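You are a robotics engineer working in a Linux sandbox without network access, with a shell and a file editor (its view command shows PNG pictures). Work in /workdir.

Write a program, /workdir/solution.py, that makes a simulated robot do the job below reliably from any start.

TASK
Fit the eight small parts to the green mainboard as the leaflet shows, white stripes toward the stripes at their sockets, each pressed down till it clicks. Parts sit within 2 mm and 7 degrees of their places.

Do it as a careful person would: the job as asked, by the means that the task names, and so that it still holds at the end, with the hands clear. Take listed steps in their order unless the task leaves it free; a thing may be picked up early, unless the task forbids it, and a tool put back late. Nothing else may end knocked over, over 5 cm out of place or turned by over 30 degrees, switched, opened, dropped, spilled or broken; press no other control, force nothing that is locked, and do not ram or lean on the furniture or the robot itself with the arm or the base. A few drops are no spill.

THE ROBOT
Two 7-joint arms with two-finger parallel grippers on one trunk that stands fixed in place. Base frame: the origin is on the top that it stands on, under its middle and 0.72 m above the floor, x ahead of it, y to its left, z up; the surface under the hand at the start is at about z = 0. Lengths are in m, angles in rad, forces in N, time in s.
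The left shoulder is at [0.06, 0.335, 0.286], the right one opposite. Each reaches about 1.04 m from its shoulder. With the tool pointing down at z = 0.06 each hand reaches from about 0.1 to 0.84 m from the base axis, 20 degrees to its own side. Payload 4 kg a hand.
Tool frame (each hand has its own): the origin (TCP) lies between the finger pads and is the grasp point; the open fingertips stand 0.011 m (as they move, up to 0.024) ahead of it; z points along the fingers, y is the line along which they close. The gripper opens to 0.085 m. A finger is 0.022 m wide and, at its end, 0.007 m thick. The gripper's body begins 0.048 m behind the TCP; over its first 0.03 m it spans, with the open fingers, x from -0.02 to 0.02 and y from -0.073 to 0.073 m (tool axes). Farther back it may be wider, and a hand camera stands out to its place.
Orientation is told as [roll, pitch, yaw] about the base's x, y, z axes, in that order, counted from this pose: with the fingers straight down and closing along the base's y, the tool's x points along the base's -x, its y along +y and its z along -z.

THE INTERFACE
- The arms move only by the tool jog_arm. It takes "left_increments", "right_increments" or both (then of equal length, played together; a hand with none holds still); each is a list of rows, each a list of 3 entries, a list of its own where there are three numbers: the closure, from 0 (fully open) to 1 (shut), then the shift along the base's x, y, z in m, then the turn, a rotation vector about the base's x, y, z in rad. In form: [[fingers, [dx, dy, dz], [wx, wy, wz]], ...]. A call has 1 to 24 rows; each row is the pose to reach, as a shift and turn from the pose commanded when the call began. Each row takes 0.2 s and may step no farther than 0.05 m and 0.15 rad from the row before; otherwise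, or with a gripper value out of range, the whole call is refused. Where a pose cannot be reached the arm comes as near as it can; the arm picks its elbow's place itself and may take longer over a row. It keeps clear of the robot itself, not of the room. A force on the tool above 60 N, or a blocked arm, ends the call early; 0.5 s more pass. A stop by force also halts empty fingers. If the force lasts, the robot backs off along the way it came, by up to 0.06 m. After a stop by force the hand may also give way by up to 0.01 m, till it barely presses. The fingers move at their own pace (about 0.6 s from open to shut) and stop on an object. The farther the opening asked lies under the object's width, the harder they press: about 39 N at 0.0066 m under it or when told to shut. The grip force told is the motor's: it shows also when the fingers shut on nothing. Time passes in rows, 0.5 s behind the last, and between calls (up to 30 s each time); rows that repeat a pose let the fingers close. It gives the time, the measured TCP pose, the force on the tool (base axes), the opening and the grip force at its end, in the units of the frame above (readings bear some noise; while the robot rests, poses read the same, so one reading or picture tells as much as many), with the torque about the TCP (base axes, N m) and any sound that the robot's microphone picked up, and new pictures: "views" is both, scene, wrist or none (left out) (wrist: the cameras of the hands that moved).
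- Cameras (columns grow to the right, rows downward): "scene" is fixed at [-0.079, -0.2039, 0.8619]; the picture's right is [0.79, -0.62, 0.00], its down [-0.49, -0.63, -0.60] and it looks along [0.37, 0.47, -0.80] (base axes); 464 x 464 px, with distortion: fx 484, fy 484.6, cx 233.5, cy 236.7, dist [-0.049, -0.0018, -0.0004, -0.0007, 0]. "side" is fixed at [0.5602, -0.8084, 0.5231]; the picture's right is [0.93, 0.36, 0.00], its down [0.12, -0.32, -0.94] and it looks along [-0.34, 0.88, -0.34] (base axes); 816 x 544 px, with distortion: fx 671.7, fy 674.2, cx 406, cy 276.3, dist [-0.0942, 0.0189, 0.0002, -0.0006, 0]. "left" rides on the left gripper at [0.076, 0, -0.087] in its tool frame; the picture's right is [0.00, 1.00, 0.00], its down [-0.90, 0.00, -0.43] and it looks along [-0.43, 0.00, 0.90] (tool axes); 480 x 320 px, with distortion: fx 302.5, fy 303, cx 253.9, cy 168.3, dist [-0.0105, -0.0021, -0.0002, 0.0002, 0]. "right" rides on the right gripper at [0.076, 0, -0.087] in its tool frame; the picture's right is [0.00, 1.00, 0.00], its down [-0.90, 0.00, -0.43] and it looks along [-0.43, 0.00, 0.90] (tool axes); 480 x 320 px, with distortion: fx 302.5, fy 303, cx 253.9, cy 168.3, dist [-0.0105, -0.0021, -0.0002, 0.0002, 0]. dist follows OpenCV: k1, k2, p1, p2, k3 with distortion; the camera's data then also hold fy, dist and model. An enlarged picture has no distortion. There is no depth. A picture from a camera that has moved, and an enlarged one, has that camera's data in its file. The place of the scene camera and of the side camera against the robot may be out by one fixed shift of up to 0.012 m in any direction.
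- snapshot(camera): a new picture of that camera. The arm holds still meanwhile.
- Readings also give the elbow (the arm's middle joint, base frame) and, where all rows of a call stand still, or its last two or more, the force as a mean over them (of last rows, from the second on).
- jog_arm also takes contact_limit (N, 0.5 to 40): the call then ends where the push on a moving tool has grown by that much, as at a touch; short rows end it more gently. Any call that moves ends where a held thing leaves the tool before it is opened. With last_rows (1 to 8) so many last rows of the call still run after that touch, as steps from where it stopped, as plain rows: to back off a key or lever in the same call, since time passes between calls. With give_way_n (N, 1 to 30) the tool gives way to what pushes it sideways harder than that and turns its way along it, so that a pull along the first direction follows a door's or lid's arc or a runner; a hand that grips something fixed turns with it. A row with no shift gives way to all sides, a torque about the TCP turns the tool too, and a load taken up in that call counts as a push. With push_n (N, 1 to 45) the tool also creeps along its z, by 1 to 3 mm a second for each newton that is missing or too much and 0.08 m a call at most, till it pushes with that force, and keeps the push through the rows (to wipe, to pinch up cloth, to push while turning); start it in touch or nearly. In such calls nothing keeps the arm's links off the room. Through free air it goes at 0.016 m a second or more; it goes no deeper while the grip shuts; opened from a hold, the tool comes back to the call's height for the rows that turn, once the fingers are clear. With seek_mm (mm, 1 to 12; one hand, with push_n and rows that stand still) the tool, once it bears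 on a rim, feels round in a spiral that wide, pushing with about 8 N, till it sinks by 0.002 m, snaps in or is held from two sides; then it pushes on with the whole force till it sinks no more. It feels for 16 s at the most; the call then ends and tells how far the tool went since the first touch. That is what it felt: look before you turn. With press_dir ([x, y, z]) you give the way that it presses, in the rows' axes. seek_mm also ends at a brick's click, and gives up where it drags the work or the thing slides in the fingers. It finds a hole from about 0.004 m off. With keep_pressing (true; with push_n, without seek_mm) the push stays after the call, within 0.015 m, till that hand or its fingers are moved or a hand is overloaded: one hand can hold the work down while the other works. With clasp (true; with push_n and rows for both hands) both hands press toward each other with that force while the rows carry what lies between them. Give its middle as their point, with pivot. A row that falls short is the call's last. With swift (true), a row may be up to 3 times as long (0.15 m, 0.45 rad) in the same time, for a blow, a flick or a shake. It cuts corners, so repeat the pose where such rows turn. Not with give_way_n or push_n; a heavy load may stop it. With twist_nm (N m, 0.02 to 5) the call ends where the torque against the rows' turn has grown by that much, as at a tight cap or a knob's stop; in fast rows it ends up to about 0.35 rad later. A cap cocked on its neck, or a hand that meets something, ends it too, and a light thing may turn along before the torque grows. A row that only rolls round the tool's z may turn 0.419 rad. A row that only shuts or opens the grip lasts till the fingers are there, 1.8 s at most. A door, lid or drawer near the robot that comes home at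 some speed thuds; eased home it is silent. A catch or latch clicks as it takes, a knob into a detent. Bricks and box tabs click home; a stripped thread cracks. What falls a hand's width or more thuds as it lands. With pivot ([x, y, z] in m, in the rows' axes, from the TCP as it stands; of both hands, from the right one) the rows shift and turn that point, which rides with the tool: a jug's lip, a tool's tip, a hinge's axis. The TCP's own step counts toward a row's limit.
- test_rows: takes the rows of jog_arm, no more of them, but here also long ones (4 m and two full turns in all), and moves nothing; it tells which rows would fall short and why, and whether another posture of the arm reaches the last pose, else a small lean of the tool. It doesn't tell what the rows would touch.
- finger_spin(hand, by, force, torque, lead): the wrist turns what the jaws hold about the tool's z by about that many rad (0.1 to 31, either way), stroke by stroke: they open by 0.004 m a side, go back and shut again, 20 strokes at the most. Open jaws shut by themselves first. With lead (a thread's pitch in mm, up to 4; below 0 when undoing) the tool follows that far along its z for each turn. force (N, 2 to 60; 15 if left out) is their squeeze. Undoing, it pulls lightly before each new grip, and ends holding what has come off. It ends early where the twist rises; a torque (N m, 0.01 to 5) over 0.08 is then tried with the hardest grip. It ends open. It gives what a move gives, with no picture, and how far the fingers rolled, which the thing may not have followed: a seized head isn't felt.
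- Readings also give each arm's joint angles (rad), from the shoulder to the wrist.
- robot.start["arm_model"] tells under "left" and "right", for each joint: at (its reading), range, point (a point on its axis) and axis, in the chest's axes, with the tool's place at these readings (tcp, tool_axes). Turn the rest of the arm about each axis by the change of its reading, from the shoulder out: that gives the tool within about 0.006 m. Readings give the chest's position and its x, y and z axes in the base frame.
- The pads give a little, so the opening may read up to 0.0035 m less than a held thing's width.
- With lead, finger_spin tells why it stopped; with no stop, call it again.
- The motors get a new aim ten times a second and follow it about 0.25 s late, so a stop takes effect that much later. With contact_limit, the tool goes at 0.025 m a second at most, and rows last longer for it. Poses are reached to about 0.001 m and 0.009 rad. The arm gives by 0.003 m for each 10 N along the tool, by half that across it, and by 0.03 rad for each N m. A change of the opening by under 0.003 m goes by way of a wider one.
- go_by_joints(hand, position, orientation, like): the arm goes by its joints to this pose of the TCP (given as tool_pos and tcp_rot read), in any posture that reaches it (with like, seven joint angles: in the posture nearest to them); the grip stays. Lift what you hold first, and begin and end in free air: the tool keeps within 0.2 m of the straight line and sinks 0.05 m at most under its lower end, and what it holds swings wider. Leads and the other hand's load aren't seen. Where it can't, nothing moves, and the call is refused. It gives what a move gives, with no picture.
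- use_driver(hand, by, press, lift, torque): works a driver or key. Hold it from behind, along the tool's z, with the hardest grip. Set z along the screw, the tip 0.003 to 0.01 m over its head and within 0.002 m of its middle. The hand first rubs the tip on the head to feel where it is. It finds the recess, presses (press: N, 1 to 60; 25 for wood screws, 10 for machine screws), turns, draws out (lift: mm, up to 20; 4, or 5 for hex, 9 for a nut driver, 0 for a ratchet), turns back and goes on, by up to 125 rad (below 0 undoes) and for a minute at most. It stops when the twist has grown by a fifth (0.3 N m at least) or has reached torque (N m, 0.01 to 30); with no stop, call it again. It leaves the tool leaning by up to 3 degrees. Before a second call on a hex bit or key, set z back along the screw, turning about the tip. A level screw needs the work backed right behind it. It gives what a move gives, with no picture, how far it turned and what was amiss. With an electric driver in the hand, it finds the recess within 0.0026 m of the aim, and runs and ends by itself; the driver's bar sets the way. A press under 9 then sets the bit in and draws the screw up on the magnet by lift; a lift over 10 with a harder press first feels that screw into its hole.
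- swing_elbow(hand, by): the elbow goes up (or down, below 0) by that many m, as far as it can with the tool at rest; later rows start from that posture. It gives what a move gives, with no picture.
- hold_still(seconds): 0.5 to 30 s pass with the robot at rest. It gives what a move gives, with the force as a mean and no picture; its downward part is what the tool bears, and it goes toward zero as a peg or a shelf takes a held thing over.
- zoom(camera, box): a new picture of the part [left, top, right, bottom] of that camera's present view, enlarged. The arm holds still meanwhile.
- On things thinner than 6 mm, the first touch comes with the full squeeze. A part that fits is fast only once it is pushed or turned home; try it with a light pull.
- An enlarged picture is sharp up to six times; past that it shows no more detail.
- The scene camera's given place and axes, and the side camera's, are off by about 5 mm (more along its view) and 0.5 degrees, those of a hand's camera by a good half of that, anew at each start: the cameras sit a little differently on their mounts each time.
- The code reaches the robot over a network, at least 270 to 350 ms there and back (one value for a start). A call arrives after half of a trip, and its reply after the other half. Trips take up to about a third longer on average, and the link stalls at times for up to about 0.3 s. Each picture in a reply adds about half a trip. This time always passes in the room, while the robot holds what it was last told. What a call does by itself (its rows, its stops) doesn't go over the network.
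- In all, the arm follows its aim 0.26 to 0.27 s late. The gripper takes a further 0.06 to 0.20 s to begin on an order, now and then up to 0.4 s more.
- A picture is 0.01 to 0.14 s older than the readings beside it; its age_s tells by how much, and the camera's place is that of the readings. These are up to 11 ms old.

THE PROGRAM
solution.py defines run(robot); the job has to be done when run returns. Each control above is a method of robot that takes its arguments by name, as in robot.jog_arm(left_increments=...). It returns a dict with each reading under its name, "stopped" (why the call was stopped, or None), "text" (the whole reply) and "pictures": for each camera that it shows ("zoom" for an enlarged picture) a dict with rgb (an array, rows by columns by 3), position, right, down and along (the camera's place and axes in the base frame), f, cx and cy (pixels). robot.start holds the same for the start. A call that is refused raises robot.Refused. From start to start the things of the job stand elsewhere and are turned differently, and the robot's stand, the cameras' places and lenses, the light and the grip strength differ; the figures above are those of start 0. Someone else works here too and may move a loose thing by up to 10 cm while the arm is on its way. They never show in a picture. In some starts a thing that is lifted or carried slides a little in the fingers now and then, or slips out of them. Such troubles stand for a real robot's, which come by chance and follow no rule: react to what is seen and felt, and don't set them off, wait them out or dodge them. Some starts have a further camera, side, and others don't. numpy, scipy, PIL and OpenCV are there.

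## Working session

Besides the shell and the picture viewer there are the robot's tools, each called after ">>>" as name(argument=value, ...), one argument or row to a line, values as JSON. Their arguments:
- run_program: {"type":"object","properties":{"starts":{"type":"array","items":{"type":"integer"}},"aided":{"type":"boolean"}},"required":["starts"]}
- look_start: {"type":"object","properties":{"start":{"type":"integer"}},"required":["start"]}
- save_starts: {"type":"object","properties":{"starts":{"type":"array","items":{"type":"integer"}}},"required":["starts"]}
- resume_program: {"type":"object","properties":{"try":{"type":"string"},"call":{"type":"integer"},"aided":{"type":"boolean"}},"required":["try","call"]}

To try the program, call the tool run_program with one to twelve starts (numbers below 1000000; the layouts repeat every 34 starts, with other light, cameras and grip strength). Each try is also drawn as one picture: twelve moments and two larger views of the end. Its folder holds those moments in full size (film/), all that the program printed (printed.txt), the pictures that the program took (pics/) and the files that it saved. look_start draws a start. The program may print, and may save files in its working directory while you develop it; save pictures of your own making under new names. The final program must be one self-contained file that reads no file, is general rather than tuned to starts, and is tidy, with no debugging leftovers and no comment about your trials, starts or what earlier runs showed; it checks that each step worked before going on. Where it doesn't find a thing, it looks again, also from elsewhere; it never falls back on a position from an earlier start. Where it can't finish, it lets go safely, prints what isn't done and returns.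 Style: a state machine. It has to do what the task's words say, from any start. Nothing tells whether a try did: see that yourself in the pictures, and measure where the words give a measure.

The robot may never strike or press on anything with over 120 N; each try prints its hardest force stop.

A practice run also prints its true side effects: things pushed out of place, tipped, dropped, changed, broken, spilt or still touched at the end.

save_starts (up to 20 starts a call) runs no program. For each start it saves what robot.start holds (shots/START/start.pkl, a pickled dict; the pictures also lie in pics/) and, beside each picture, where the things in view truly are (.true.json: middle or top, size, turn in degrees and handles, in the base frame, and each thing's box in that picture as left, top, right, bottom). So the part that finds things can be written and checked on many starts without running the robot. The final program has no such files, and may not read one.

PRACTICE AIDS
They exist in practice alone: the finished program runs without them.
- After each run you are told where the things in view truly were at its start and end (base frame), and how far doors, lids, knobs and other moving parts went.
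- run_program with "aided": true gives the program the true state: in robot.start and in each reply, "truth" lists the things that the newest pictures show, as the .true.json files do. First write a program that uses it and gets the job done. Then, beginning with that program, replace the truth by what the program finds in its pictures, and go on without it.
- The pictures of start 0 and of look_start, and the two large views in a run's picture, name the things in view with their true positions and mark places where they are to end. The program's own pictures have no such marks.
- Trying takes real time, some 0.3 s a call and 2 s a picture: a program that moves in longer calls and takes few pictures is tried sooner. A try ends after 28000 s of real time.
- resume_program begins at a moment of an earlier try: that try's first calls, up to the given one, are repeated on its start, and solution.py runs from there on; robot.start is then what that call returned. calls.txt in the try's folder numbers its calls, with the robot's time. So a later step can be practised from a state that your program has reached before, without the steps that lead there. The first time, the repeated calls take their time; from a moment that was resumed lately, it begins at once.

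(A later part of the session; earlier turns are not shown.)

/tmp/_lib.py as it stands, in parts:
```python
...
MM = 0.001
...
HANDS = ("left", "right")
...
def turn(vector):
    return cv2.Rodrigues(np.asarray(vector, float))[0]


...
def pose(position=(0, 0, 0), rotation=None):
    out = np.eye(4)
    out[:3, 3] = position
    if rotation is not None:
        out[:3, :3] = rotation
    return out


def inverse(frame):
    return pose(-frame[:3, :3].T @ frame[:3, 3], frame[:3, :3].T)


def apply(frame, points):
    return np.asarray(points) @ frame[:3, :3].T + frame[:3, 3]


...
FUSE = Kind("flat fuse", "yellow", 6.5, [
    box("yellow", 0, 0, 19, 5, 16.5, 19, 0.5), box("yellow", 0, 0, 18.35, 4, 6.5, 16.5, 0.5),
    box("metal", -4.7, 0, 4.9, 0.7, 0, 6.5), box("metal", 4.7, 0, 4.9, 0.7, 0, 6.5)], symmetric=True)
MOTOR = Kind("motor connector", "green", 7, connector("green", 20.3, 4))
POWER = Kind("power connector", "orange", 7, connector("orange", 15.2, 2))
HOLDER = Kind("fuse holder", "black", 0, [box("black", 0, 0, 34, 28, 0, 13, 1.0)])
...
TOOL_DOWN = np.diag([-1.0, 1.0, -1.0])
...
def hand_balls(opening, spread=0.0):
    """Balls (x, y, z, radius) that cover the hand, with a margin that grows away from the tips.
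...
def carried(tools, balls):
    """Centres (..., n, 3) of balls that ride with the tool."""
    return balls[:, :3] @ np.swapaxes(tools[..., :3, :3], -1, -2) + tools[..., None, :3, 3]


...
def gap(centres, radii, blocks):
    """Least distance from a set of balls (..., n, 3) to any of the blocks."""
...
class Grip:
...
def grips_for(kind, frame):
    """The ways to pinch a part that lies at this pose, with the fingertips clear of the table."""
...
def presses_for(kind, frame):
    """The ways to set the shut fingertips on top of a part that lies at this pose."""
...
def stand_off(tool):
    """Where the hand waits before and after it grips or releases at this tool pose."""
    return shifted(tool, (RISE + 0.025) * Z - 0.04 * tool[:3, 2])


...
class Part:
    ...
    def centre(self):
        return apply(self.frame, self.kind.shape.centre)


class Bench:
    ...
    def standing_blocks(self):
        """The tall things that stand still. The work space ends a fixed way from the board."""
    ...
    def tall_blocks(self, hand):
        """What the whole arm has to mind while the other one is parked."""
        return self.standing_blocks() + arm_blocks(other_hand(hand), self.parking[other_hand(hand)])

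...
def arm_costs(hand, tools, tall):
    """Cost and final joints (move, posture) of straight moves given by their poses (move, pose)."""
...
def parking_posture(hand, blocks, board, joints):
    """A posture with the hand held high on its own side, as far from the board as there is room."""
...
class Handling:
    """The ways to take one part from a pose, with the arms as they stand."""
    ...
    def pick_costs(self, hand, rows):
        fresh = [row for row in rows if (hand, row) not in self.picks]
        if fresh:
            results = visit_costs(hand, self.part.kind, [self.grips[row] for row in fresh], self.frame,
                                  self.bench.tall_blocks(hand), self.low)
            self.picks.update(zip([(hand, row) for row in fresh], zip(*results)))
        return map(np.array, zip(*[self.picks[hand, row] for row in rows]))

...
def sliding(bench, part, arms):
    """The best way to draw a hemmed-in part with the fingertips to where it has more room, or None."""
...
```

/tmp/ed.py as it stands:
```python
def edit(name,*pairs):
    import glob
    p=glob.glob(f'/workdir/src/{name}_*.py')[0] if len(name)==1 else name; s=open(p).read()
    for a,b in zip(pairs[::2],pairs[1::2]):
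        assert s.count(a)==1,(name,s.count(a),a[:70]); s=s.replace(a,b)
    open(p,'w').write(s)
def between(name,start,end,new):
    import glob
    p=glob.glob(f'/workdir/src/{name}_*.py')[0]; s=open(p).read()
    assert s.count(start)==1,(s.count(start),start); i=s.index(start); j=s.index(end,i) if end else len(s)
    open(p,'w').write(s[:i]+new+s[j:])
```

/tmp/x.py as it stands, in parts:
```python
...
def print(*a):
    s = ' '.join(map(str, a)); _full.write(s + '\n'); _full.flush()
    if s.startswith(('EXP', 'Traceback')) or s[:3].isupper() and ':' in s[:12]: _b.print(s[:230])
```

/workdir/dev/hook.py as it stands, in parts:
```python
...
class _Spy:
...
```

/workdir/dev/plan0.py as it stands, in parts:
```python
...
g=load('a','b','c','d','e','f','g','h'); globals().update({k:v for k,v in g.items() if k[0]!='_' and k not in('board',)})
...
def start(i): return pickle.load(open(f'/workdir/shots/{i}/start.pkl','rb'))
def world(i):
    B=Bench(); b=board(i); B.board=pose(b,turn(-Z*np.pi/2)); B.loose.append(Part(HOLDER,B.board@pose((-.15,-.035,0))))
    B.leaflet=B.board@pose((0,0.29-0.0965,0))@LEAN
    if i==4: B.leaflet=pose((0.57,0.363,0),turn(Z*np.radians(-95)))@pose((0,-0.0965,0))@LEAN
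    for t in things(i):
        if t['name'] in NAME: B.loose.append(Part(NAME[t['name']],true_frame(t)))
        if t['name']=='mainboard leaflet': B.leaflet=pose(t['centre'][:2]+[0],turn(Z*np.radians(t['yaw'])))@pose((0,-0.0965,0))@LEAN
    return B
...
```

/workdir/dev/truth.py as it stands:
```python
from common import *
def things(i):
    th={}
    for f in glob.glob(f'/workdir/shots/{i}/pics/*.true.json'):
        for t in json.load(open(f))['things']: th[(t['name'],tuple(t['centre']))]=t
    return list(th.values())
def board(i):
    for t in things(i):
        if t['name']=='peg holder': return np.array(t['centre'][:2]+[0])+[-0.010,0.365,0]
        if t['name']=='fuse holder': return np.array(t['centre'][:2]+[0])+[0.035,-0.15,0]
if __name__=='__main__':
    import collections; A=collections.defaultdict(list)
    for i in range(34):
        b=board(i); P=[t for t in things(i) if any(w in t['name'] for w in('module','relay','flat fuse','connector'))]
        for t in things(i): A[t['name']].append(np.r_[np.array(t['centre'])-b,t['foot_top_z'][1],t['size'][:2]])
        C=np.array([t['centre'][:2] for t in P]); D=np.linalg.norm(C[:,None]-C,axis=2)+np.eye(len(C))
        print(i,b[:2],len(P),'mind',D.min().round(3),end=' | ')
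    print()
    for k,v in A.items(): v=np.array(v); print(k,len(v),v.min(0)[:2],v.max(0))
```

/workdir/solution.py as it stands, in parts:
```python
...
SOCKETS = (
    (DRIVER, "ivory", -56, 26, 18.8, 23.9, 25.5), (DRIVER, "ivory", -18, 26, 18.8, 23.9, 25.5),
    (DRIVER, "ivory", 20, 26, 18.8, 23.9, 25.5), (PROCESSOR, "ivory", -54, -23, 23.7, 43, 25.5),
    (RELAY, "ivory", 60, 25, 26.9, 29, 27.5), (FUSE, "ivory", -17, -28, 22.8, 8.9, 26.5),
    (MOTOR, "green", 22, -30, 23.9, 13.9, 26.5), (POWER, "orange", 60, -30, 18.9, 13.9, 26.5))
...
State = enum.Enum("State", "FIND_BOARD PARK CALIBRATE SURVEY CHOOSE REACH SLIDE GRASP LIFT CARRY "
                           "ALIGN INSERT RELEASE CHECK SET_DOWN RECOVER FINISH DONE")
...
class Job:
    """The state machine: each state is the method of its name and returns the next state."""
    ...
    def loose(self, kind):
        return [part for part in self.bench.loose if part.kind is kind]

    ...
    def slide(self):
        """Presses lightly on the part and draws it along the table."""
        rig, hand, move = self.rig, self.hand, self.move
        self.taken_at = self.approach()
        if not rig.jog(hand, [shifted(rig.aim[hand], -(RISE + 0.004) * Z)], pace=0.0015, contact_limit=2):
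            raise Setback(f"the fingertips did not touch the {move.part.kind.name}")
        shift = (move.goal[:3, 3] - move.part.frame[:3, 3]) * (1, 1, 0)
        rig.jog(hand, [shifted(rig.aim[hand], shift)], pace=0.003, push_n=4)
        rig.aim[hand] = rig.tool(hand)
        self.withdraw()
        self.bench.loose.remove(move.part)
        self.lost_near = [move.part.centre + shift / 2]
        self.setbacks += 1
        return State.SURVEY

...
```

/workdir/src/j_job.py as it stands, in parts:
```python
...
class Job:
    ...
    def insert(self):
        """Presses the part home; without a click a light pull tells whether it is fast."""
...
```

View /workdir/runs/013_start22/pics/000_scene.png

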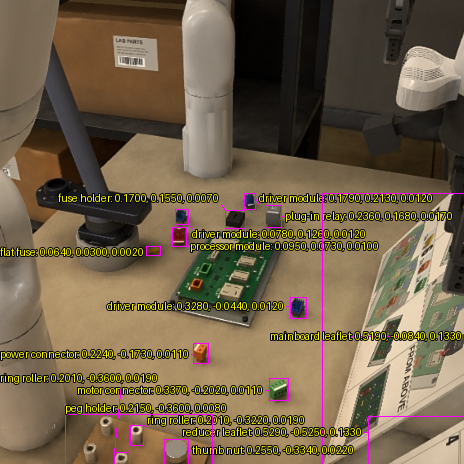

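```bash
cd /workdir; export OMP_NUM_THREADS=1 OPENBLAS_NUM_THREADS=1; cat > dev/t5.py <<'E'
from plan0 import *
i=int(sys.argv[1])
B=world(i); S=start(i); Q={h:np.array(S[h+'_joint angles']) for h in HANDS}
for h in HANDS: B.parking[h]=parking_posture(h,B.standing_blocks(),B.board,Q[h]); Q[h]=B.parking[h]
B.loose=[p for p in B.loose if p.kind in (FUSE,MOTOR,POWER,HOLDER)]; B.seated=set(range(5))
print([(p.kind.name,p.centre.round(3)) for p in B.loose])
p=[p for p in B.loose if p.kind is FUSE][0]; print(p.frame.round(3))
arms={h:(Q[h],0) for h in HANDS}
H=Handling(B,p,p.frame,arms); print(len(H.grips), len(grips_for(FUSE,p.frame)), sorted({g.family for g in H.grips}))
for h in HANDS:
    c,j=H.pick_costs(h,range(len(H.grips))); print(h,sorted({g.family for g,x in zip(H.grips,c) if np.isfinite(x).any()}))
H=Handling(B,p,p.frame,arms,holds=presses_for); print(len(H.grips), sorted({g.family for g in H.grips}))
for h in HANDS:
    c,j=H.pick_costs(h,range(len(H.grips))); print(h,sorted({g.family for g,x in zip(H.grips,c) if np.isfinite(x).any()}))
print(sliding(B,p,arms))
E
python3 dev/t5.py 22; grep -l "fuse" runs/*_start22/printed.txt; grep -h "plan_transfer.*fuse" runs/*_start22/printed.txt
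```

```text
[('fuse holder', array([0.17 , 0.155, 0.007])), ('flat fuse', array([0.064, 0.03 , 0.002])), ('motor connector', array([ 0.337, -0.202,  0.011])), ('power connector', array([ 0.224, -0.173,  0.011]))]
[[ 0.695 -0.038  0.718  0.057]
 [ 0.719  0.036 -0.694  0.037]
 [ 0.     0.999  0.052  0.002]
 [ 0.     0.     0.     1.   ]]
0 176 []
runs/010_start22/printed.txt
    plan_transfer [5.8s] flat fuse right socket None cost 11.2 (2, 250, 1) tilt 20/20 tip [ 4.   2.4 12.8] goal [248.5 186.5   1.7] yaw 45.0 tilt 87.1
    plan_transfer [0.3s] flat fuse right socket 5 cost 4.0 (0, 320, 1) tilt 47/40 tip [ 0.   6.  10.2] goal [177.2  21.8  19.5] yaw -90.0 tilt 0.1Traceback (most recent call last):
  File "/workdir/dev/t5.py", line 11, in <module>
    c,j=H.pick_costs(h,range(len(H.grips))); print(h,sorted({g.family for g,x in zip(H.grips,c) if np.isfinite(x).any()}))
    ^^^
ValueError: not enough values to unpack (expected 2, got 0)
```

```bash
cd /workdir; grep -n -B12 -A45 "plan_transfer.*flat fuse right socket None" runs/010_start22/printed.txt | cut -c1-220; cat dev/show.py
```

```text
143-    locate_held [0.0s] #45 d [ 0.34  0.31 -0.04] rot [ 0.002  0.    -0.001] a 0.57 | c [238.  169.2  92.7] 76.1] yaw 6.7 tilt 0.1 prior c [237.7 168.8  92.6]
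144-CARRY t418.5 cpu167
145-ALIGN t424.4 cpu167
146-      truth [('plug-in r', [0.23, -0.056, 0.051], -90.0, 0)]
147-    locate_held [0.1s] #46 d [-0.14  0.08  0.32] rot [-0.003  0.025  0.002] a 0.52 | c [230.2 -56.2  50.9] .4] yaw -90.1 tilt 1.5 prior c [230.4 -56.1  51.3]
148-INSERT t429.6 cpu167
149-      t434.1 jog {'push_n': 25, 'seek_mm': 3} err [ -0.2  -0.1 -10.6] rot 0.012 F [-0.9, -1.0, 1.3] w 0.0242 snap [-0.0003, 0.0, -0.0062] stopped in row 3 (right hand): it sank and bears again, or is held from two si
150-RELEASE t434.1 cpu167
151-CHECK t438.7 cpu167
152-      truth [('plug-in r', [0.23, -0.055, 0.036], -90.0, 1)]
153-    seated? #47 [-0.  -0.1 -0.1] [ 0.002  0.002 -0.003] a 0.50
154-CHOOSE t438.7 cpu168
155:    plan_transfer [5.8s] flat fuse right socket None cost 11.2 (2, 250, 1) tilt 20/20 tip [ 4.   2.4 12.8] goal [248.5 186.5   1.7] yaw 45.0 tilt 87.1
156-REACH t438.7 cpu173
157-      truth [('flat fuse', [0.064, 0.03, 0.002], 46.0, 87)]
158-    locate_part [0.5s] #48 flat fuse at [65. 28.  2.] [0.0] -> c [64.2 29.2  2.2]  1.7] yaw 45.9 tilt 87.1 a 0.64
159-    spots [0.5s] #49 22
160-GRASP t449.4 cpu175
161-      t460.0 jog {'contact_limit': 3} err [-0.1 -0.3  1.5] rot 0.005 F [0.1, -0.8, 0.5] w 0.0216   stopped in row 7 (right hand): the force on the tool changed by as much as was asked; the  
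162-LIFT t461.9 cpu175
163-      truth [('flat fuse', [0.072, 0.041, 0.076], 44.0, 86)]
164-    locate_held [1.0s] #50 d [-0.02  0.01  0.01] rot [-0.001 -0.002  0.002] a 0.30 | c [72.1 40.3 76.2] .7] yaw 45.6 tilt 87.0 prior c [72.1 40.4 76.2]
165-CARRY t466.0 cpu176
166-SET_DOWN t471.0 cpu176
167-      truth [('flat fuse', [0.264, 0.191, 0.077], 44.0, 86)]
168-    locate_held [0.0s] #51 d [0.09 0.1  0.12] rot [-0.001  0.009  0.003] a 0.43 | c [263.7 190.   75.9] .4] yaw 45.0 tilt 86.9 prior c [263.6 190.   76.1]
169-      t478.4 jog {'contact_limit': 2} err [0.4 0.4 1.9] rot 0.002 F [1.0, 0.7, 0.1] w 0.0125   stopped in row 11 (right hand): the force on the tool changed by as much as was asked; the 
170-RELEASE t478.4 cpu176
171-CHOOSE t482.5 cpu176
172-    plan_transfer [0.3s] flat fuse right socket 5 cost 4.0 (0, 320, 1) tilt 47/40 tip [ 0.   6.  10.2] goal [177.2  21.8  19.5] yaw -90.0 tilt 0.1
173-REACH t482.5 cpu176
174-      truth [('flat fuse', [0.255, 0.18, 0.002], 44.0, 87)]
175-    locate_part [0.4s] #52 flat fuse at [255. 180.   2.] [0.0] -> c [255.3 180.1   2.1]  1.7] yaw 43.9 tilt 87.1 a 0.70
176-    spots [0.5s] #53 10
177-GRASP t494.6 cpu177
178-      t502.7 jog {'contact_limit': 3} err [-0.2 -0.   0.8] rot 0.003 F [0.2, 0.4, 1.4] w 0.0275   stopped in row 7 (right hand): the force on the tool changed by as much as was asked; the  
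179-LIFT t504.5 cpu177
180-      truth [('flat fuse', [0.275, 0.158, 0.066], 45.0, 86)]
181-    locate_held [0.0s] #54 d [0.39 0.27 0.46] rot [ 0.005  0.012 -0.008] a 0.62 | c [276.1 158.2  65.3] .9] yaw 44.3 tilt 87.6 prior c [276.3 157.6  65.4]
182-CARRY t508.5 cpu177
183-ALIGN t519.7 cpu177
184-      truth [('flat fuse', [0.179, 0.023, 0.042], -90.0, 2)]
185-    locate_held [0.0s] #55 d [-0.25 -0.11  0.27] rot [ 0.003 -0.009 -0.005] a 0.58 | c [177.7  22.2  41.9] .4] yaw -90.0 tilt 0.7 prior c [178.   22.1  42. ]
186-INSERT t526.4 cpu177
187-      t531.3 jog {'push_n': 25, 'seek_mm': 3} err [  3.9   0.8 -13.7] rot 0.160 F [-0.3, -0.2, 1.9] w 0.0193 snap [0.0036, 0.0003, -0.0085] stopped in row 3 (right hand): it sank and bears again, or is held from two 
188-RELEASE t531.3 cpu177
189-CHECK t535.5 cpu177
190-      truth [('flat fuse', [0.177, 0.022, 0.029], -90.0, 1)]
191-    seated? #56 [-0.3 -0.2  0.7] [-0. -0.  0.] a 0.78
192-CHOOSE t535.5 cpu177
193-    plan_transfer [2.3s] motor connector right socket 6 cost 0.7 (0, 0, -1) tilt 0/0 tip [ 0.   0.1 12.1] goal [175.2 -17.2  19. ] yaw -90.0 tilt 0.1
194-REACH t535.5 cpu180
195-      truth [('motor con', [0.337, -0.202, 0.011], 47.0, 0)]
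196-    locate_part [0.5s] #57 motor connector at [ 339. -204.   11.] [0.0] -> c [ 337.4 -202.5   10.5]  -0. ] yaw 47.0 tilt 0.0 a 0.70
197-    spots [0.5s] #58 2
198-GRASP t543.8 cpu181
199-LIFT t555.6 cpu181
200-      truth [('motor con', [0.337, -0.201, 0.087], 47.0, 0)]
from common import *
g=load('a','b','c','d','e','f','g','h','i'); globals().update({k:v for k,v in g.items() if k[0]!='_'})
KN={k.name:k for k in KINDS+(HOLDER,)}
def log(run):
    n,_,s=str(run).partition('.')
    return pickle.load(open(glob.glob(f'/workdir/runs/{int(n):03d}_start{s or "*"}/log.pkl')[0],'rb'))
def mkview(e):
    cover=[(finger_shape(max(0,2*(-y-0.008))),f) for y,f in e['hand']]
    return View(e['pic'],e['frame'],cover)
if __name__=='__main__':
    ims=[]; run=None
    for a in sys.argv[1:]:
        if ':' in a: run,a=a.split(':'); L=log(run)['log']
        raw=a.endswith('r'); e=L[int(a.rstrip('r'))]; v=mkview(e)
        if e.get('fit') is None or raw: im=np.clip(np.float32(e['pic']['rgb'])*130/np.median(v.rgb.max(-1)),0,255).astype('u1')
        else: im=overlay(g,v,KN[e['kind']].shape if 'kind' in e else BOARD,e['fit'])
        if im.shape[0]>320: s=min(480/im.shape[1],320/im.shape[0]); im=cv2.resize(im,None,fx=s,fy=s,interpolation=cv2.INTER_AREA)
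        cv2.putText(im,f'{run}:{a}',(4,14),0,.5,(255,255,0),1); ims.append(im)
    if os.path.exists('/workdir/view/a.png'): os.remove('/workdir/view/a.png')
    sheet(ims,3)
```

```bash
cd /workdir; export OMP_NUM_THREADS=1 OPENBLAS_NUM_THREADS=1; cat > dev/t5.py <<'E'
from plan0 import *
i=int(sys.argv[1])
B=world(i); S=start(i); Q={h:np.array(S[h+'_joint angles']) for h in HANDS}
for h in HANDS: B.parking[h]=parking_posture(h,B.standing_blocks(),B.board,Q[h]); Q[h]=B.parking[h]
B.loose=[p for p in B.loose if p.kind in (FUSE,MOTOR,POWER,HOLDER)]; B.seated=set(range(5))
p=[p for p in B.loose if p.kind is FUSE][0]
arms={h:(Q[h],0) for h in HANDS}
for holds in (grips_for,presses_for):
    H=Handling(B,p,p.frame,arms,holds=holds); print(len(H.grips), sorted({g.family for g in H.grips}))
    for h in HANDS if H.grips else ():
        c,j=H.pick_costs(h,range(len(H.grips))); print(h,sorted({g.family for g,x in zip(H.grips,c) if np.isfinite(x).any()}))
    G=holds(FUSE,p.frame)
    for n,b in enumerate(B.standing_blocks()[1:6]): print(n, max(gap(carried(p.frame@g.tool,hand_balls(g.width,.004)),hand_balls(g.width,.004)[:,3],[b]) for g in G).round(4), end='; ')
    print()
print(sliding(B,p,arms))
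E
python3 dev/t5.py 22; python3 dev/show.py 10.22:48r 49r 50r
```

```text
0 []
0 -0.0005; 1 0.0135; 2 0.0648; 3 0.944; 4 0.944; 
0 []
0 0.0015; 1 -0.0195; 2 0.0148; 3 0.944; 4 0.2211; 
None
```

View /workdir/view/a.png

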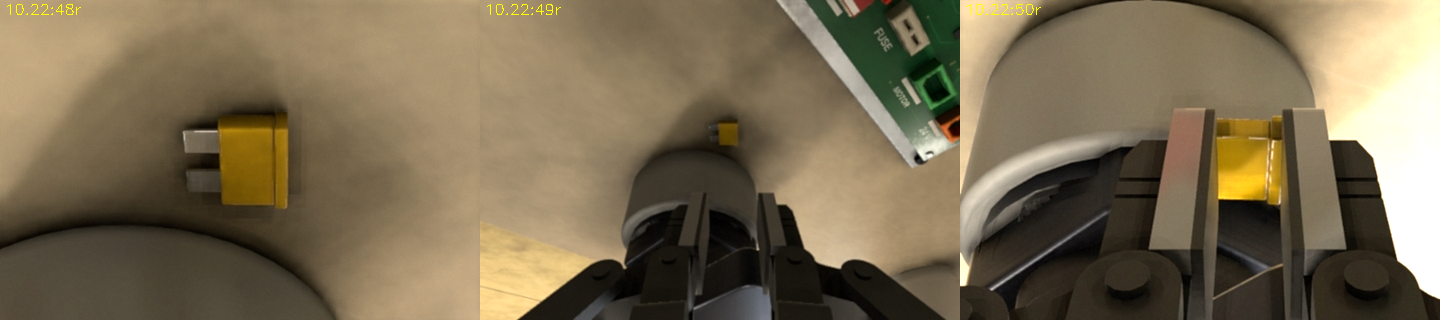

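```bash
cd /workdir; export OMP_NUM_THREADS=1 OPENBLAS_NUM_THREADS=1; python3 - <<'E'
import sys; sys.path.insert(0,'dev'); from ed import *
between('h', 'def presses_for', 'def stand_off', '''def presses_for(kind, frame):
    """The ways to set the shut fingertips on top of a part that lies at this pose."""
    balls, grips = hand_balls(0.0), []
    spot = apply(frame, kind.middle) * (1, 1, 0) + apply(frame, kind.shape.corners)[:, 2].max() * Z
    leans = [(0, 0)] + [lean for sign in (1, -1) for lean in ((0.3 * sign, 0), (0.6 * sign, 0), (0, 0.45 * sign))]
    for degrees, lean, offset in itertools.product(range(0, 360, 30), leans, (0, 0.004, -0.004)):
        heading = turn(math.radians(degrees) * Z)
        rotation = heading @ TOOL_DOWN @ turn((*lean, 0))
        undersides = balls[:, :3] @ rotation.T - balls[:, 3:] * Z
        foot = undersides[undersides[:, 2] < undersides[:, 2].min() + 1e-6].mean(0)
        tool = pose(spot + offset * heading[:, 1] - foot, rotation)
        grips.append(Grip(inverse(frame) @ tool, 0.0, MM, 150 * abs(offset), (degrees, lean)))
    return grips


''')
E
cat dev/ed.py; python3 dev/t5.py 22 | cut -c1-900; cat dev/exp_fuse.py; cat dev/t4.py; python3 dev/t4.py
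```

```text
def edit(name,*pairs):
    import glob
    p=glob.glob(f'/workdir/src/{name}_*.py')[0] if len(name)==1 else name; s=open(p).read()
    for a,b in zip(pairs[::2],pairs[1::2]):
        assert s.count(a)==1,(name,s.count(a),a[:70]); s=s.replace(a,b)
    open(p,'w').write(s)
def between(name,start,end,new):
    import glob
    p=glob.glob(f'/workdir/src/{name}_*.py')[0]; s=open(p).read()
    assert s.count(start)==1,(s.count(start),start); i=s.index(start); j=s.index(end,i) if end else len(s)
    open(p,'w').write(s[:i]+new+s[j:])
0 []
0 -0.0005; 1 0.0135; 2 0.0648; 3 0.944; 4 0.944; 
1 [(180, (0, -0.45))]
left []
right []
0 0.0088; 1 0.0007; 2 0.0314; 3 0.944; 4 0.944; 
None

# ==== fuse grip experiment
import random as _random
class Exp(Job):
    n = 0
    def open_sockets(self): return [5, 0, 1, 2, 3, 4, 6, 7]
    def missing(self): return [] if self.loose(FUSE) and (self.n or len(self.bench.loose) > 3) else [FUSE]
    def choose(self):
        self.setbacks, self.shunned = 0, []
        if self.n >= _N: return State.DONE
        return Job.choose(self)
    def grasp(self):
        rig, hand, move = self.rig, self.hand, self.move
        if move.socket is None: return Job.grasp(self)
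        self.n += 1; u, extra = _CASES[self.n % len(_CASES)]
        F = move.part.frame; nominal = F @ move.grip.tool
        target = shifted(nominal, u * MM * unit(F[:3, 2] * (1, 1, 0)))
        def err(): 
            d = rig.tool(hand)[:3, 3] - target[:3, 3]; return f"[{d @ F[:3,0]*1000:.1f} {d @ F[:3,2]*1000:.1f} {d[2]*1000:.1f}]"
        if rig.jog(hand, [stand_off(target), shifted(target, RISE * Z)], pace=0.012, contact_limit=5): raise Setback("met")
        o = err()
        rig.settle(hand, shifted(target, RISE * Z), 1.0 * MM); o += err()
        if not rig.jog(hand, [shifted(rig.aim[hand], -(RISE - 0.003) * Z)], pace=0.003, contact_limit=3):
            o += err(); rig.settle(hand, shifted(target, 0.003 * Z), 0.4 * MM); o += err()
        depth = rig.tool(hand)[2, 3] - target[2, 3] + extra * MM
        s = rig.jog(hand, [shifted(rig.aim[hand], -depth * Z)], pace=0.001, contact_limit=3); o += ' down' + err() + f"{'T' if s else ''} F{rig.force(hand)[2]}"
        rig.set_opening(hand, 0); o += ' shut' + err() + f" F{rig.force(hand)[2]}"
        self.taken_at = rig.tool(hand)
        print(f"EXP {self.n} u {u} extra {extra} {move.grip.family} w {rig.opening(hand)*1000:.1f} g {rig.reading[hand+'_grasp_force']} {o}")
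        if abs(rig.opening(hand) - move.grip.width) > 2 * MM: raise Setback("EXP no close")
        self.held = shifted(inverse(move.grip.tool), (inverse(self.taken_at) @ nominal)[:3, 3] * (1, 0, 1))
        self.bench.loose.remove(move.part)
        return State.LIFT
    def tell(self, tag):
        c = apply(self.held, (0, 0, 0.01775)) * 1000
        print(f"EXP   {tag} w {self.rig.opening(self.hand)*1000:.1f} side {11-abs(c[0]):.1f} tip {tip_reach(0.019)*1000-c[2]:.1f} ang {math.degrees(math.acos(-self.held[2,2])):.0f}")
    def carry(self):
        if self.move.socket is None: return Job.carry(self)
        self.tell('lifted'); back = self.rig.joints(self.hand); ws = []
        for k in range(2):
            Job.carry(self); ws.append(self.rig.opening(self.hand)); self.travel(self.hand, back); ws.append(self.rig.opening(self.hand))
        self.look_in_hand(); self.tell(f'back {np.round(np.array(ws)*1000,1)}')
        self.move.socket, self.move.goal, self.presses = None, self.move.part.frame, 1
        return State.SET_DOWN
def run(robot):
    job = Exp(_Spy(robot))
    try: job.run()
    except Exception: print(_tb.format_exc())
    _pickle.dump(dict(log=_LOG, board=job.bench.board, mount=job.rig.mount, leaflet=job.bench.leaflet), open('log.pkl', 'wb'))
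from plan0 import *
for i,c,yaw in ((4,(0.4523,0.1885),-30.5),(4,(0.449,0.180),-24),(28,(0.334,0.244),153),(28,(0.331,0.244),180),(28,(0.227,0.20),20)):
    B=world(i); S=start(i); Q={h:np.array(S[h+'_joint angles']) for h in HANDS}
    if i==4: B.leaflet=pose((0.4812,0.3684,0.0084),turn(Z*np.radians(-95.1)))@LEAN
    for h in HANDS: B.parking[h]=parking_posture(h,B.standing_blocks(),B.board,Q[h])
    B.seated={0,1,2,3,4}; B.loose=[p for p in B.loose if p.kind in (HOLDER,MOTOR,POWER)]
    P=Part(FUSE,pose((*c,0.0185*(c[0]<.3)),turn(Z*np.radians(yaw)))@FUSE.rests[0]); B.loose.append(P); arms={h:(B.parking[h],0) for h in HANDS}
    for f in (lambda: plan_transfer(B,[P],[5],arms),lambda: sliding(B,P,arms)):
        t=time.time(); m=f(); print(i,c,None if m is None else (m.hand,round(m.cost,1),m.grip.family,m.socket,(m.goal-P.frame)[:3,3]),round(time.time()-t,1))
4 (0.4523, 0.1885) None 0.3
4 (0.4523, 0.1885) None 0.2
4 (0.449, 0.18) ('left', np.float64(2.4), (240, (0, 0.45)), None, array([-0.038, -0.014,  0.   ])) 0.3
4 (0.449, 0.18) ('left', np.float64(2.4), (240, (0, 0.45)), None, array([-0.038, -0.014,  0.   ])) 0.3
28 (0.334, 0.244) ('left', np.float64(6.0), (0, 320, -1), 5, array([-0.103, -0.014,  0.018])) 3.1
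28 (0.334, 0.244) ('right', np.float64(0.3), (0, (0, 0)), None, array([0.04, 0.  , 0.  ])) 0.8
28 (0.331, 0.244) ('right', np.float64(0.3), (270, (0, 0)), None, array([0.04, 0.  , 0.  ])) 1.0
28 (0.331, 0.244) ('right', np.float64(0.3), (270, (0, 0)), None, array([0.04, 0.  , 0.  ])) 1.0
28 (0.227, 0.2) None 1.3
28 (0.227, 0.2) None 0.1
```

```bash
cd /workdir; export OMP_NUM_THREADS=1 OPENBLAS_NUM_THREADS=1; python3 - <<'E'
import sys; sys.path.insert(0,'dev'); from ed import *
edit('h', '''    leans = [(0, 0)] + [lean for sign in (1, -1) for lean in ((0.3 * sign, 0), (0.6 * sign, 0), (0, 0.45 * sign))]
    for degrees, lean, offset in itertools.product(range(0, 360, 30), leans, (0, 0.004, -0.004)):
        heading = turn(math.radians(degrees) * Z)
        rotation = heading @ TOOL_DOWN @ turn((*lean, 0))
''','''    leans = [(0, 0), (0.3, 0), (-0.3, 0)] + [(0, pitch) for pitch in (0.3, 0.5, -0.3, -0.4, -0.55, -0.7)]
    for degrees, lean, offset in itertools.product(range(0, 360, 15), leans, (0, 0.004, -0.004)):
        heading = turn(math.radians(degrees) * Z)
        rotation = heading @ TOOL_DOWN @ turn((*lean, 0))
''')
E
python3 dev/t5.py 22 | cut -c1-900; cat > dev/t6.py <<'E'
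from plan0 import *
B=world(22); S=start(22); Q={h:np.array(S[h+'_joint angles']) for h in HANDS}
for h in HANDS: B.parking[h]=parking_posture(h,B.standing_blocks(),B.board,Q[h]); Q[h]=B.parking[h]
p=[p for p in B.loose if p.kind is FUSE][0]
balls=hand_balls(0.0,0.001)
for pitch in (-.2,-.3,-.4,-.5,-.6,-.7,-.8):
  o=''
  for d in range(150,290,10):
    rot=turn(np.radians(d)*Z)@TOOL_DOWN@turn(pitch*Y)
    u=balls[:,:3]@rot.T-balls[:,3:]*Z; foot=u[u[:,2]<u[:,2].min()+1e-6].mean(0)
    tool=pose(p.centre+0.003*Z-foot,rot)
    g=gap(carried(tool,balls),balls[:,3],B.standing_blocks()[1:])
    c=[arm_costs(h,np.array([[tool,stand_off(tool)]]),B.tall_blocks(h))[0].min() for h in HANDS]
    o+=f' {d}:{g*1000:.0f}{"L" if np.isfinite(c[0]) else ""}{"R" if np.isfinite(c[1]) else ""}'
  print(pitch,o, rot[:,2].round(2))
E
python3 dev/t6.py
```

```text
0 []
0 -0.0005; 1 0.0135; 2 0.0648; 3 0.944; 4 0.944; 
22 [(0, (0, 0.5)), (45, (0, 0.5)), (60, (0, 0.5)), (165, (0, -0.7)), (180, (0, -0.55)), (195, (0, -0.55)), (210, (0, -0.7)), (210, (0, -0.55)), (225, (0, -0.7)), (225, (0, -0.55)), (240, (0, -0.7)), (240, (0, -0.55)), (255, (0, -0.7)), (255, (0, -0.55))]
left [(210, (0, -0.7))]
right [(210, (0, -0.7)), (225, (0, -0.7)), (240, (0, -0.7))]
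0 0.0043; 1 0.0167; 2 0.0599; 3 0.944; 4 0.944; 
Transfer(cost=np.float64(2.151885091258738), part=Part(kind=<Kind object at 0x7f4612bf96e0>, frame=array([[ 0.695, -0.038,  0.718,  0.057],
       [ 0.719,  0.036, -0.694,  0.037],
       [ 0.   ,  0.999,  0.052,  0.002],
       [ 0.   ,  0.   ,  0.   ,  1.   ]]), agreement=0.0), hand='right', grip=Grip(tool=array([[ 0.765, -0.017, -0.644,  0.007],
       [-0.644, -0.052, -0.763,  0.028],
       [-0.02 ,  0.998, -0.051,  0.014],
       [ 0.   ,  0.   ,  0.   ,  1.   ]]), width=0.0, spare=0.001, flaw=0, family=(225, (0, -0.7))), goal=array([[ 0.695, -0.038,  0.718,  0.077],
       [ 0.719,  0.036, -0.694,  0.071],
       [ 0.   ,  0.999,  0.052,  0.002],
       [ 0.   ,  0.   ,  0.   ,  1.   ]]), socket=None, joints=array([ 1.255,  0.881, -0.   ,  1.464, -0.298,  1.447, -0.332]))
-0.2  150:-45LR 160:-39LR 170:-31LR 180:-26LR 190:-26LR 200:-26LR 210:-25LR 220:-25LR 230:-24R 240:-23R 250:-23R 260:-22R 270:-22R 280:-27R [ 0.03 -0.2  -0.98]
-0.3  150:-38LR 160:-30LR 170:-22LR 180:-16LR 190:-16LR 200:-16LR 210:-15LR 220:-15R 230:-14R 240:-14R 250:-13R 260:-12R 270:-14R 280:-18R [ 0.05 -0.29 -0.96]
-0.4  150:-31LR 160:-22LR 170:-13LR 180:-6LR 190:-6LR 200:-6LR 210:-6R 220:-5R 230:-5R 240:-4R 250:-6R 260:-9R 270:-12R 280:-14R [ 0.07 -0.38 -0.92]
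-0.5  150:-23LR 160:-14LR 170:-5LR 180:-2LR 190:-2LR 200:-1LR 210:-1R 220:-2R 230:-2R 240:-1R 250:-2R 260:-6R 270:-9 280:-12 [ 0.08 -0.47 -0.88]
-0.6  150:-16LR 160:-6LR 170:-0LR 180:-1LR 190:-1LR 200:-0LR 210:-0R 220:-1R 230:-1R 240:-1R 250:1R 260:-2 270:-6 280:-10 [ 0.1  -0.56 -0.83]
-0.7  150:-9LR 160:1LR 170:0LR 180:-0LR 190:-0LR 200:1LR 210:1LR 220:-0R 230:-0R 240:0R 250:1 260:1 270:-4 280:-8 [ 0.11 -0.63 -0.76]
-0.8  150:-2LR 160:2LR 170:1LR 180:1LR 190:1LR 200:2LR 210:2LR 220:1R 230:1R 240:1R 250:2 260:-1 270:-10 280:-6 [ 0.12 -0.71 -0.7 ]
```

```bash
cd /workdir; export OMP_NUM_THREADS=1 OPENBLAS_NUM_THREADS=1; python3 - <<'E'
import sys; sys.path.insert(0,'dev'); from ed import *
edit('h', '''    for degrees, lean, offset in itertools.product(range(0, 360, 15), leans, (0, 0.004, -0.004)):
''','''    for degrees, lean, offset in itertools.product(range(0, 360, 15), leans, (0 * X, X, -X, Y, -Y)):
''','''        tool = pose(spot + offset * heading[:, 1] - foot, rotation)
        grips.append(Grip(inverse(frame) @ tool, 0.0, MM, 150 * abs(offset), (degrees, lean)))
''','''        tool = pose(spot + 0.004 * heading @ offset - foot, rotation)
        grips.append(Grip(inverse(frame) @ tool, 0.0, MM, 0.6 * offset.any(), (degrees, lean)))
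''')
edit('j','pace=0.003, push_n=4)','pace=0.003, push_n=4, press_dir=[0, 0, -1])')
E
python3 dev/t5.py 22 | cut -c1-300 | tail -9; python3 dev/t4.py
cat > dev/exp_slide.py <<'E'

# ==== fuse only, with a cap on the plans
class Exp(Job):
    n = 0
    def open_sockets(self): return [s for s in _SOCKS if s not in self.bench.seated] + [s for s in range(8) if s not in _SOCKS]
    def missing(self): return [] if self.loose(SOCKETS[self.open_sockets()[0]][0]) and (self.n or len(self.bench.loose) > 4) else [FUSE]
    def choose(self):
        global HARD
        self.n += 1
        if self.n > _N or set(_SOCKS) <= self.bench.seated: return State.DONE
        HARD = -1 if self.n in _FORCE else 11
        return Job.choose(self)
    def slide(self):
        global _VERBOSE
        _VERBOSE = True
        try: return Job.slide(self)
        finally: _VERBOSE = False
def run(robot):
    job = Exp(_Spy(robot))
    try: job.run()
    except Exception: print(_tb.format_exc())
    _pickle.dump(dict(log=_LOG, board=job.bench.board, mount=job.rig.mount, leaflet=job.bench.leaflet), open('log.pkl', 'wb'))
E
cat src/*.py dev/hook.py dev/exp_slide.py > solution.py; echo "_TRUTH = True; _N = 7; _SOCKS = [5]; _FORCE = [1]" >> solution.py; python3 -c "import solution"
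```

```text
       [ 0.719,  0.036, -0.694,  0.037],
       [ 0.   ,  0.999,  0.052,  0.002],
       [ 0.   ,  0.   ,  0.   ,  1.   ]]), agreement=0.0), hand='right', grip=Grip(tool=array([[ 0.731, -0.515, -0.448,  0.007],
       [-0.545, -0.045, -0.837,  0.028],
       [ 0.411,  0.856, -0.313,  0.018],
       [ 0.   ,  0.   ,  0.   ,  1.   ]]), width=0.0, spare=0.001, flaw=np.float64(0.6), family=(195, (0, -0.55))), goal=array([[ 0.695, -0.038,  0.718,  0.077],
       [ 0.719,  0.036, -0.694,  0.071],
       [ 0.   ,  0.999,  0.052,  0.002],
       [ 0.   ,  0.   ,  0.   ,  1.   ]]), socket=None, joints=array([ 1.134,  0.667, -0.   ,  1.829, -0.473,  1.072, -0.552]))
4 (0.4523, 0.1885) ('left', np.float64(2.8), (60, (0, -0.7)), None, array([-0.038,  0.014,  0.   ])) 0.9
4 (0.4523, 0.1885) ('left', np.float64(2.8), (60, (0, -0.7)), None, array([-0.038,  0.014,  0.   ])) 0.7
4 (0.449, 0.18) ('left', np.float64(2.2), (60, (0, -0.7)), None, array([-0.038, -0.014,  0.   ])) 1.3
4 (0.449, 0.18) ('left', np.float64(2.2), (60, (0, -0.7)), None, array([-0.038, -0.014,  0.   ])) 0.9
28 (0.334, 0.244) ('left', np.float64(6.0), (0, 320, -1), 5, array([-0.103, -0.014,  0.018])) 3.0
28 (0.334, 0.244) ('right', np.float64(0.3), (15, (0, 0)), None, array([0.04, 0.  , 0.  ])) 3.4
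28 (0.331, 0.244) ('right', np.float64(0.3), (270, (0, 0)), None, array([0.04, 0.  , 0.  ])) 3.2
28 (0.331, 0.244) ('right', np.float64(0.3), (270, (0, 0)), None, array([0.04, 0.  , 0.  ])) 2.3
28 (0.227, 0.2) None 1.8
28 (0.227, 0.2) None 0.6
```

>>> run_program(
  starts=[22,28],
  aided=true,
)

```text
start 22: the program ran to its end; ended at 207 s after 67 calls; force stops 0; side effects: none; picture: runs/014_start22/film.png
truly, at the start (base frame, m): driver module middle [0.078, 0.126, 0.012], turned 178.0 degrees; driver module middle [0.179, 0.213, 0.012], turned 37.0 degrees; driver module middle [0.328, -0.044, 0.012], turned 168.0 degrees; processor module middle [0.095, 0.073, 0.01], turned 18.0 degrees; plug-in relay middle [0.236, 0.168, 0.017], turned 7.0 degrees; flat fuse middle [0.064, 0.03, 0.002], turned 46.0 degrees; motor connector middle [0.337, -0.202, 0.011], turned 47.0 degrees; power connector middle [0.224, -0.173, 0.011], turned -96.0 degrees; mainboard leaflet middle [0.519, -0.084, 0.133], turned -93.0 degrees; reducer leaflet middle [0.529, -0.525, 0.133], turned -90.0 degrees; thumb nut middle [0.255, -0.334, 0.022], turned -90.0 degrees; thumb nut middle [0.255, -0.386, 0.022], turned -90.0 degrees; fuse holder middle [0.17, 0.155, 0.007], turned -90.0 degrees; ring roller middle [0.201, -0.322, 0.019], turned -90.0 degrees; peg holder middle [0.215, -0.36, 0.008], turned -90.0 degrees; ring roller middle [0.201, -0.36, 0.019], turned -90.0 degrees
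truly, at the end (base frame, m): driver module middle [0.078, 0.126, 0.012], turned 178.0 degrees; driver module middle [0.179, 0.213, 0.012], turned 37.0 degrees; driver module middle [0.328, -0.044, 0.012], turned 168.0 degrees; processor module middle [0.095, 0.073, 0.01], turned 18.0 degrees; plug-in relay middle [0.236, 0.168, 0.017], turned 7.0 degrees; flat fuse middle [0.177, 0.022, 0.029], turned -90.0 degrees; motor connector middle [0.337, -0.202, 0.011], turned 47.0 degrees; power connector middle [0.224, -0.173, 0.011], turned -96.0 degrees; fuse holder middle [0.17, 0.155, 0.007], turned -90.0 degrees; mainboard leaflet middle [0.519, -0.084, 0.133], turned -93.0 degrees; ring roller middle [0.201, -0.322, 0.019], turned -90.0 degrees; ring roller middle [0.163, -0.322, 0.019], turned -90.0 degrees; thumb nut middle [0.255, -0.334, 0.022], turned -90.0 degrees; ring roller middle [0.201, -0.36, 0.019], turned -90.0 degrees; peg holder middle [0.215, -0.36, 0.008], turned -90.0 degrees; ring roller middle [0.163, -0.36, 0.019], turned -90.0 degrees
t': 6} err [ 0.3  0.6 -0.5] rot 0.005 F [-1.0, 0.4, -0.4] w 0.0002    
      t127.3 jog {'contact_limit': 2} err [-0.3 -0.4  3.9] rot 0.005 F [0.8, -0.2, 1.2] w 0.0002   stopped in row 10 (right hand): the force on the tool changed by as much as was asked; the 
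      t131.0 jog {'push_n': 4} err [ 0.2  0.5 -0.2] rot 0.006 F [-0.8, 1.2, 2.6] w 0.0002    
      t133.4 jog {} err [ 0.4  0.2 -1.3] rot 0.003 F [0.2, -0.3, 0.3] w 0.0002    
SURVEY t133.4 cpu51
    spots [0.6s] #19 21
      truth [('flat fuse', [0.091, 0.007, 0.002], 47.0, 87)]
    locate_part [1.0s] #20 flat fuse at [97.  8. 12.] [0.0] -> c [89.   8.1  2.1]  1.7] yaw 46.7 tilt 87.1 a 0.43
CHOOSE t144.2 cpu53
    plan_transfer [0.3s] flat fuse right socket 5 cost 4.6 (0, 320, 1) tilt 47/40 tip [ 0.   5.9 11.7] goal [177.3  22.   19.9] yaw -90.5 tilt 0.2
REACH t144.2 cpu54
      truth [('flat fuse', [0.091, 0.007, 0.002], 47.0, 87)]
    locate_part [1.1s] #21 flat fuse at [89.  8.  2.] [0.0] -> c [90.6  6.5  2.1]  1.7] yaw 46.6 tilt 87.1 a 0.68
    spots [0.6s] #22 14
GRASP t160.3 cpu56
      t169.9 jog {'contact_limit': 3} err [-0.1 -0.   1.8] rot 0.001 F [0.0, 0.4, 0.9] w 0.0274   stopped in row 10 (right hand): the force on the tool changed by as much as was asked; the 
LIFT t171.9 cpu56
      truth [('flat fuse', [0.11, -0.014, 0.065], 50.0, 87)]
    locate_held [1.2s] #23 d [ 0.23 -0.89  0.59] rot [ 0.004 -0.005 -0.006] a 0.38 | c [109.8 -14.5  64.5] . ] yaw 47.0 tilt 86.8 prior c [110.9 -14.3  64.7]
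CARRY t175.8 cpu57
      REFUSED right [0.52, 0.686, -0.058, 2.435, 1.848, -0.792, -0.044] [0.771, 0.764, -0.0, 1.638, 2.663, -1.305, 2.621] [0.033, -0.246, 0.017, 0.995, 0.016, 1.707, 2.59] a move was refused: it found no way there; nothing moved
ALIGN t188.4 cpu58
      truth [('flat fuse', [0.178, 0.02, 0.043], -92.0, 3)]
    locate_held [0.0s] #24 d [ 0.07 -0.17 -0.16] rot [ 0.007  0.003 -0.008] a 0.49 | c [177.6  21.1  42.6] .1] yaw -90.2 tilt 0.7 prior c [177.5  20.9  42.5]
INSERT t193.6 cpu58
      t202.8 jog {'push_n': 25, 'seek_mm': 3} err [  2.7   1.2 -12.8] rot 0.143 F [0.0, -0.1, 2.6] w 0.0192 snap [0.0033, 0.0008, -0.009] stopped in row 3 (right hand): it sank and bears again, or is held from two sides; the com 
RELEASE t202.8 cpu58
CHECK t206.6 cpu58
      truth [('flat fuse', [0.177, 0.022, 0.029], -90.0, 1)]
    seated? #25 [0.4 0.3 0.3] [ 0.001 -0.008 -0.002] a 0.72
Not fitted: driver module, driver module, driver module, processor module, relay, motor connector, power connector

start 28: the program ran to its end; ended at 244 s after 71 calls; force stops 0; side effects: none; picture: runs/014_start28/film.png
truly, at the start (base frame, m): driver module middle [0.349, 0.449, 0.012], turned 141.0 degrees; driver module middle [0.277, 0.378, 0.012], turned -31.0 degrees; driver module middle [0.389, 0.193, 0.012], turned -61.0 degrees; processor module middle [0.351, 0.372, 0.01], turned 19.0 degrees; plug-in relay middle [0.139, 0.002, 0.017], turned 17.0 degrees; flat fuse middle [0.334, 0.244, 0.002], turned 153.0 degrees; motor connector middle [0.209, 0.062, 0.011], turned 101.0 degrees; power connector middle [0.14, 0.184, 0.011], turned -51.0 degrees; thumb nut middle [0.305, -0.134, 0.022], turned -90.0 degrees; ring roller middle [0.251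, -0.122, 0.019], turned -90.0 degrees; thumb nut middle [0.305, -0.186, 0.022], turned -90.0 degrees; ring roller middle [0.251, -0.16, 0.019], turned -90.0 degrees; ring roller middle [0.213, -0.122, 0.019], turned -90.0 degrees; mainboard leaflet middle [0.541, 0.239, 0.133], turned -91.0 degrees; peg holder middle [0.265, -0.16, 0.008], turned -90.0 degrees; ring roller middle [0.213, -0.16, 0.019], turned -90.0 degrees
truly, at the end (base frame, m): driver module middle [0.349, 0.449, 0.012], turned 141.0 degrees; driver module middle [0.277, 0.378, 0.012], turned -31.0 degrees; driver module middle [0.389, 0.193, 0.012], turned -61.0 degrees; processor module middle [0.351, 0.372, 0.01], turned 19.0 degrees; plug-in relay middle [0.139, 0.002, 0.017], turned 17.0 degrees; flat fuse middle [0.227, 0.222, 0.03], turned -90.0 degrees; motor connector middle [0.209, 0.062, 0.011], turned 101.0 degrees; power connector middle [0.14, 0.184, 0.011], turned -51.0 degrees; fuse holder middle [0.22, 0.355, 0.007], turned -90.0 degrees; mainboard leaflet middle [0.541, 0.239, 0.133], turned -91.0 degrees; ring roller middle [0.251, -0.122, 0.019], turned -90.0 degrees; ring roller middle [0.213, -0.122, 0.019], turned -90.0 degrees; thumb nut middle [0.305, -0.134, 0.022], turned -90.0 degrees; ring roller middle [0.251, -0.16, 0.019], turned -90.0 degrees; peg holder middle [0.265, -0.16, 0.008], turned -90.0 degrees; ring roller middle [0.213, -0.16, 0.019], turned -90.0 degrees
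12], -61.0, 0)]
    locate_part [1.6s] #18 driver module at [389. 194.  12.] [0.0] -> c [388.8 192.4  11.6]  0. ] yaw -61.8 tilt 0.0 a 0.66
CHOOSE t122.3 cpu57
    plan_transfer [3.7s] flat fuse left socket 5 cost 6.8 (0, 320, -1) tilt 47/40 tip [ 0.   5.9 11.7] goal [227.1 222.   20. ] yaw -90.4 tilt 0.2
CALIBRATE t122.3 cpu61
      t143.8 joints {} err [0.4 0.6 0.2] rot 0.005 F [-0.8, -0.3, 0.0] w 0.0    [ 0.25 -0.01  0.26  0.01  0.   -0.    0.  ]
    refit_board [1.1s] #19 [255.5 205.2  -4.6] yaw -90.0 tilt 0.3 a 0.68
    refit_board [1.1s] #20 [252.5 204.1  -3.3] yaw -90.0 tilt 0.2 a 0.52
    refit_board [1.1s] #21 [253.8 203.6  -3.9] yaw -90.0 tilt 0.3 a 0.54
    refit_board [1.1s] #22 [253.4 206.1  -4. ] yaw -90.0 tilt 0.5 a 0.56
    calibrate_mount [0.1s] mount [ 0.5 -0.  -4.3] [-0.3 -0.5  1.8] board [255.1 205.   -0.2] yaw -90.1 tilt 0.2 scatter [0.5 0.4 0.7 1.3]
CHOOSE t193.7 cpu68
    plan_transfer [0.2s] flat fuse left socket 5 cost 5.3 (0, 320, -1) tilt 47/40 tip [ 0.   5.9 11.7] goal [227.  222.1  19.8] yaw -90.1 tilt 0.2
REACH t193.7 cpu68
      truth [('flat fuse', [0.334, 0.244, 0.002], 153.0, 87)]
    locate_part [1.0s] #23 flat fuse at [334. 244.   2.] [0.0] -> c [333.5 243.8   2.1] 1.7] yaw 152.7 tilt 87.1 a 0.59
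    spots [0.6s] #24 25
      truth [('power con', [0.14, 0.184, 0.011], -51.0, 0)]
    locate_part [0.8s] #25 power connector at [139. 185.  11.] [0.0] -> c [139.8 184.6  10.5] -0.1] yaw -51.9 tilt 0.0 a 0.69
GRASP t202.6 cpu70
LIFT t214.2 cpu70
      truth [('flat fuse', [0.346, 0.27, 0.066], 151.0, 87)]
    locate_held [0.0s] #26 d [ 0.18 -0.01  0.33] rot [ 0.007  0.083 -0.011] a 0.70 | c [346.4 271.   65. ] 8] yaw 152.8 tilt 82.5 prior c [346.4 271.1  65.4]
CARRY t218.2 cpu71
ALIGN t229.3 cpu71
      truth [('flat fuse', [0.228, 0.223, 0.042], -89.0, 5)]
    locate_held [0.0s] #27 d [-0.45 -0.18 -0.38] rot [ 0.001  0.043 -0.003] a 0.47 | c [227.7 222.4  43. ] .5] yaw -90.1 tilt 2.2 prior c [227.1 222.6  42.9]
INSERT t234.4 cpu71
      t239.6 jog {'push_n': 25, 'seek_mm': 3} err [  2.2  -0.3 -17.8] rot 0.153 F [0.0, 0.7, 1.8] w 0.0191 snap [0.0022, -0.0004, -0.014] stopped in row 3 (left hand): it sank and bears again, or is held from two sides; the comm 
RELEASE t239.6 cpu71
CHECK t243.6 cpu71
      truth [('flat fuse', [0.227, 0.222, 0.03], -90.0, 0)]
    seated? #28 [0.4 0.3 0.1] [ 0.006  0.001 -0.001] a 0.65
Not fitted: driver module, driver module, driver module, processor module, relay, motor connector, power connector
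```

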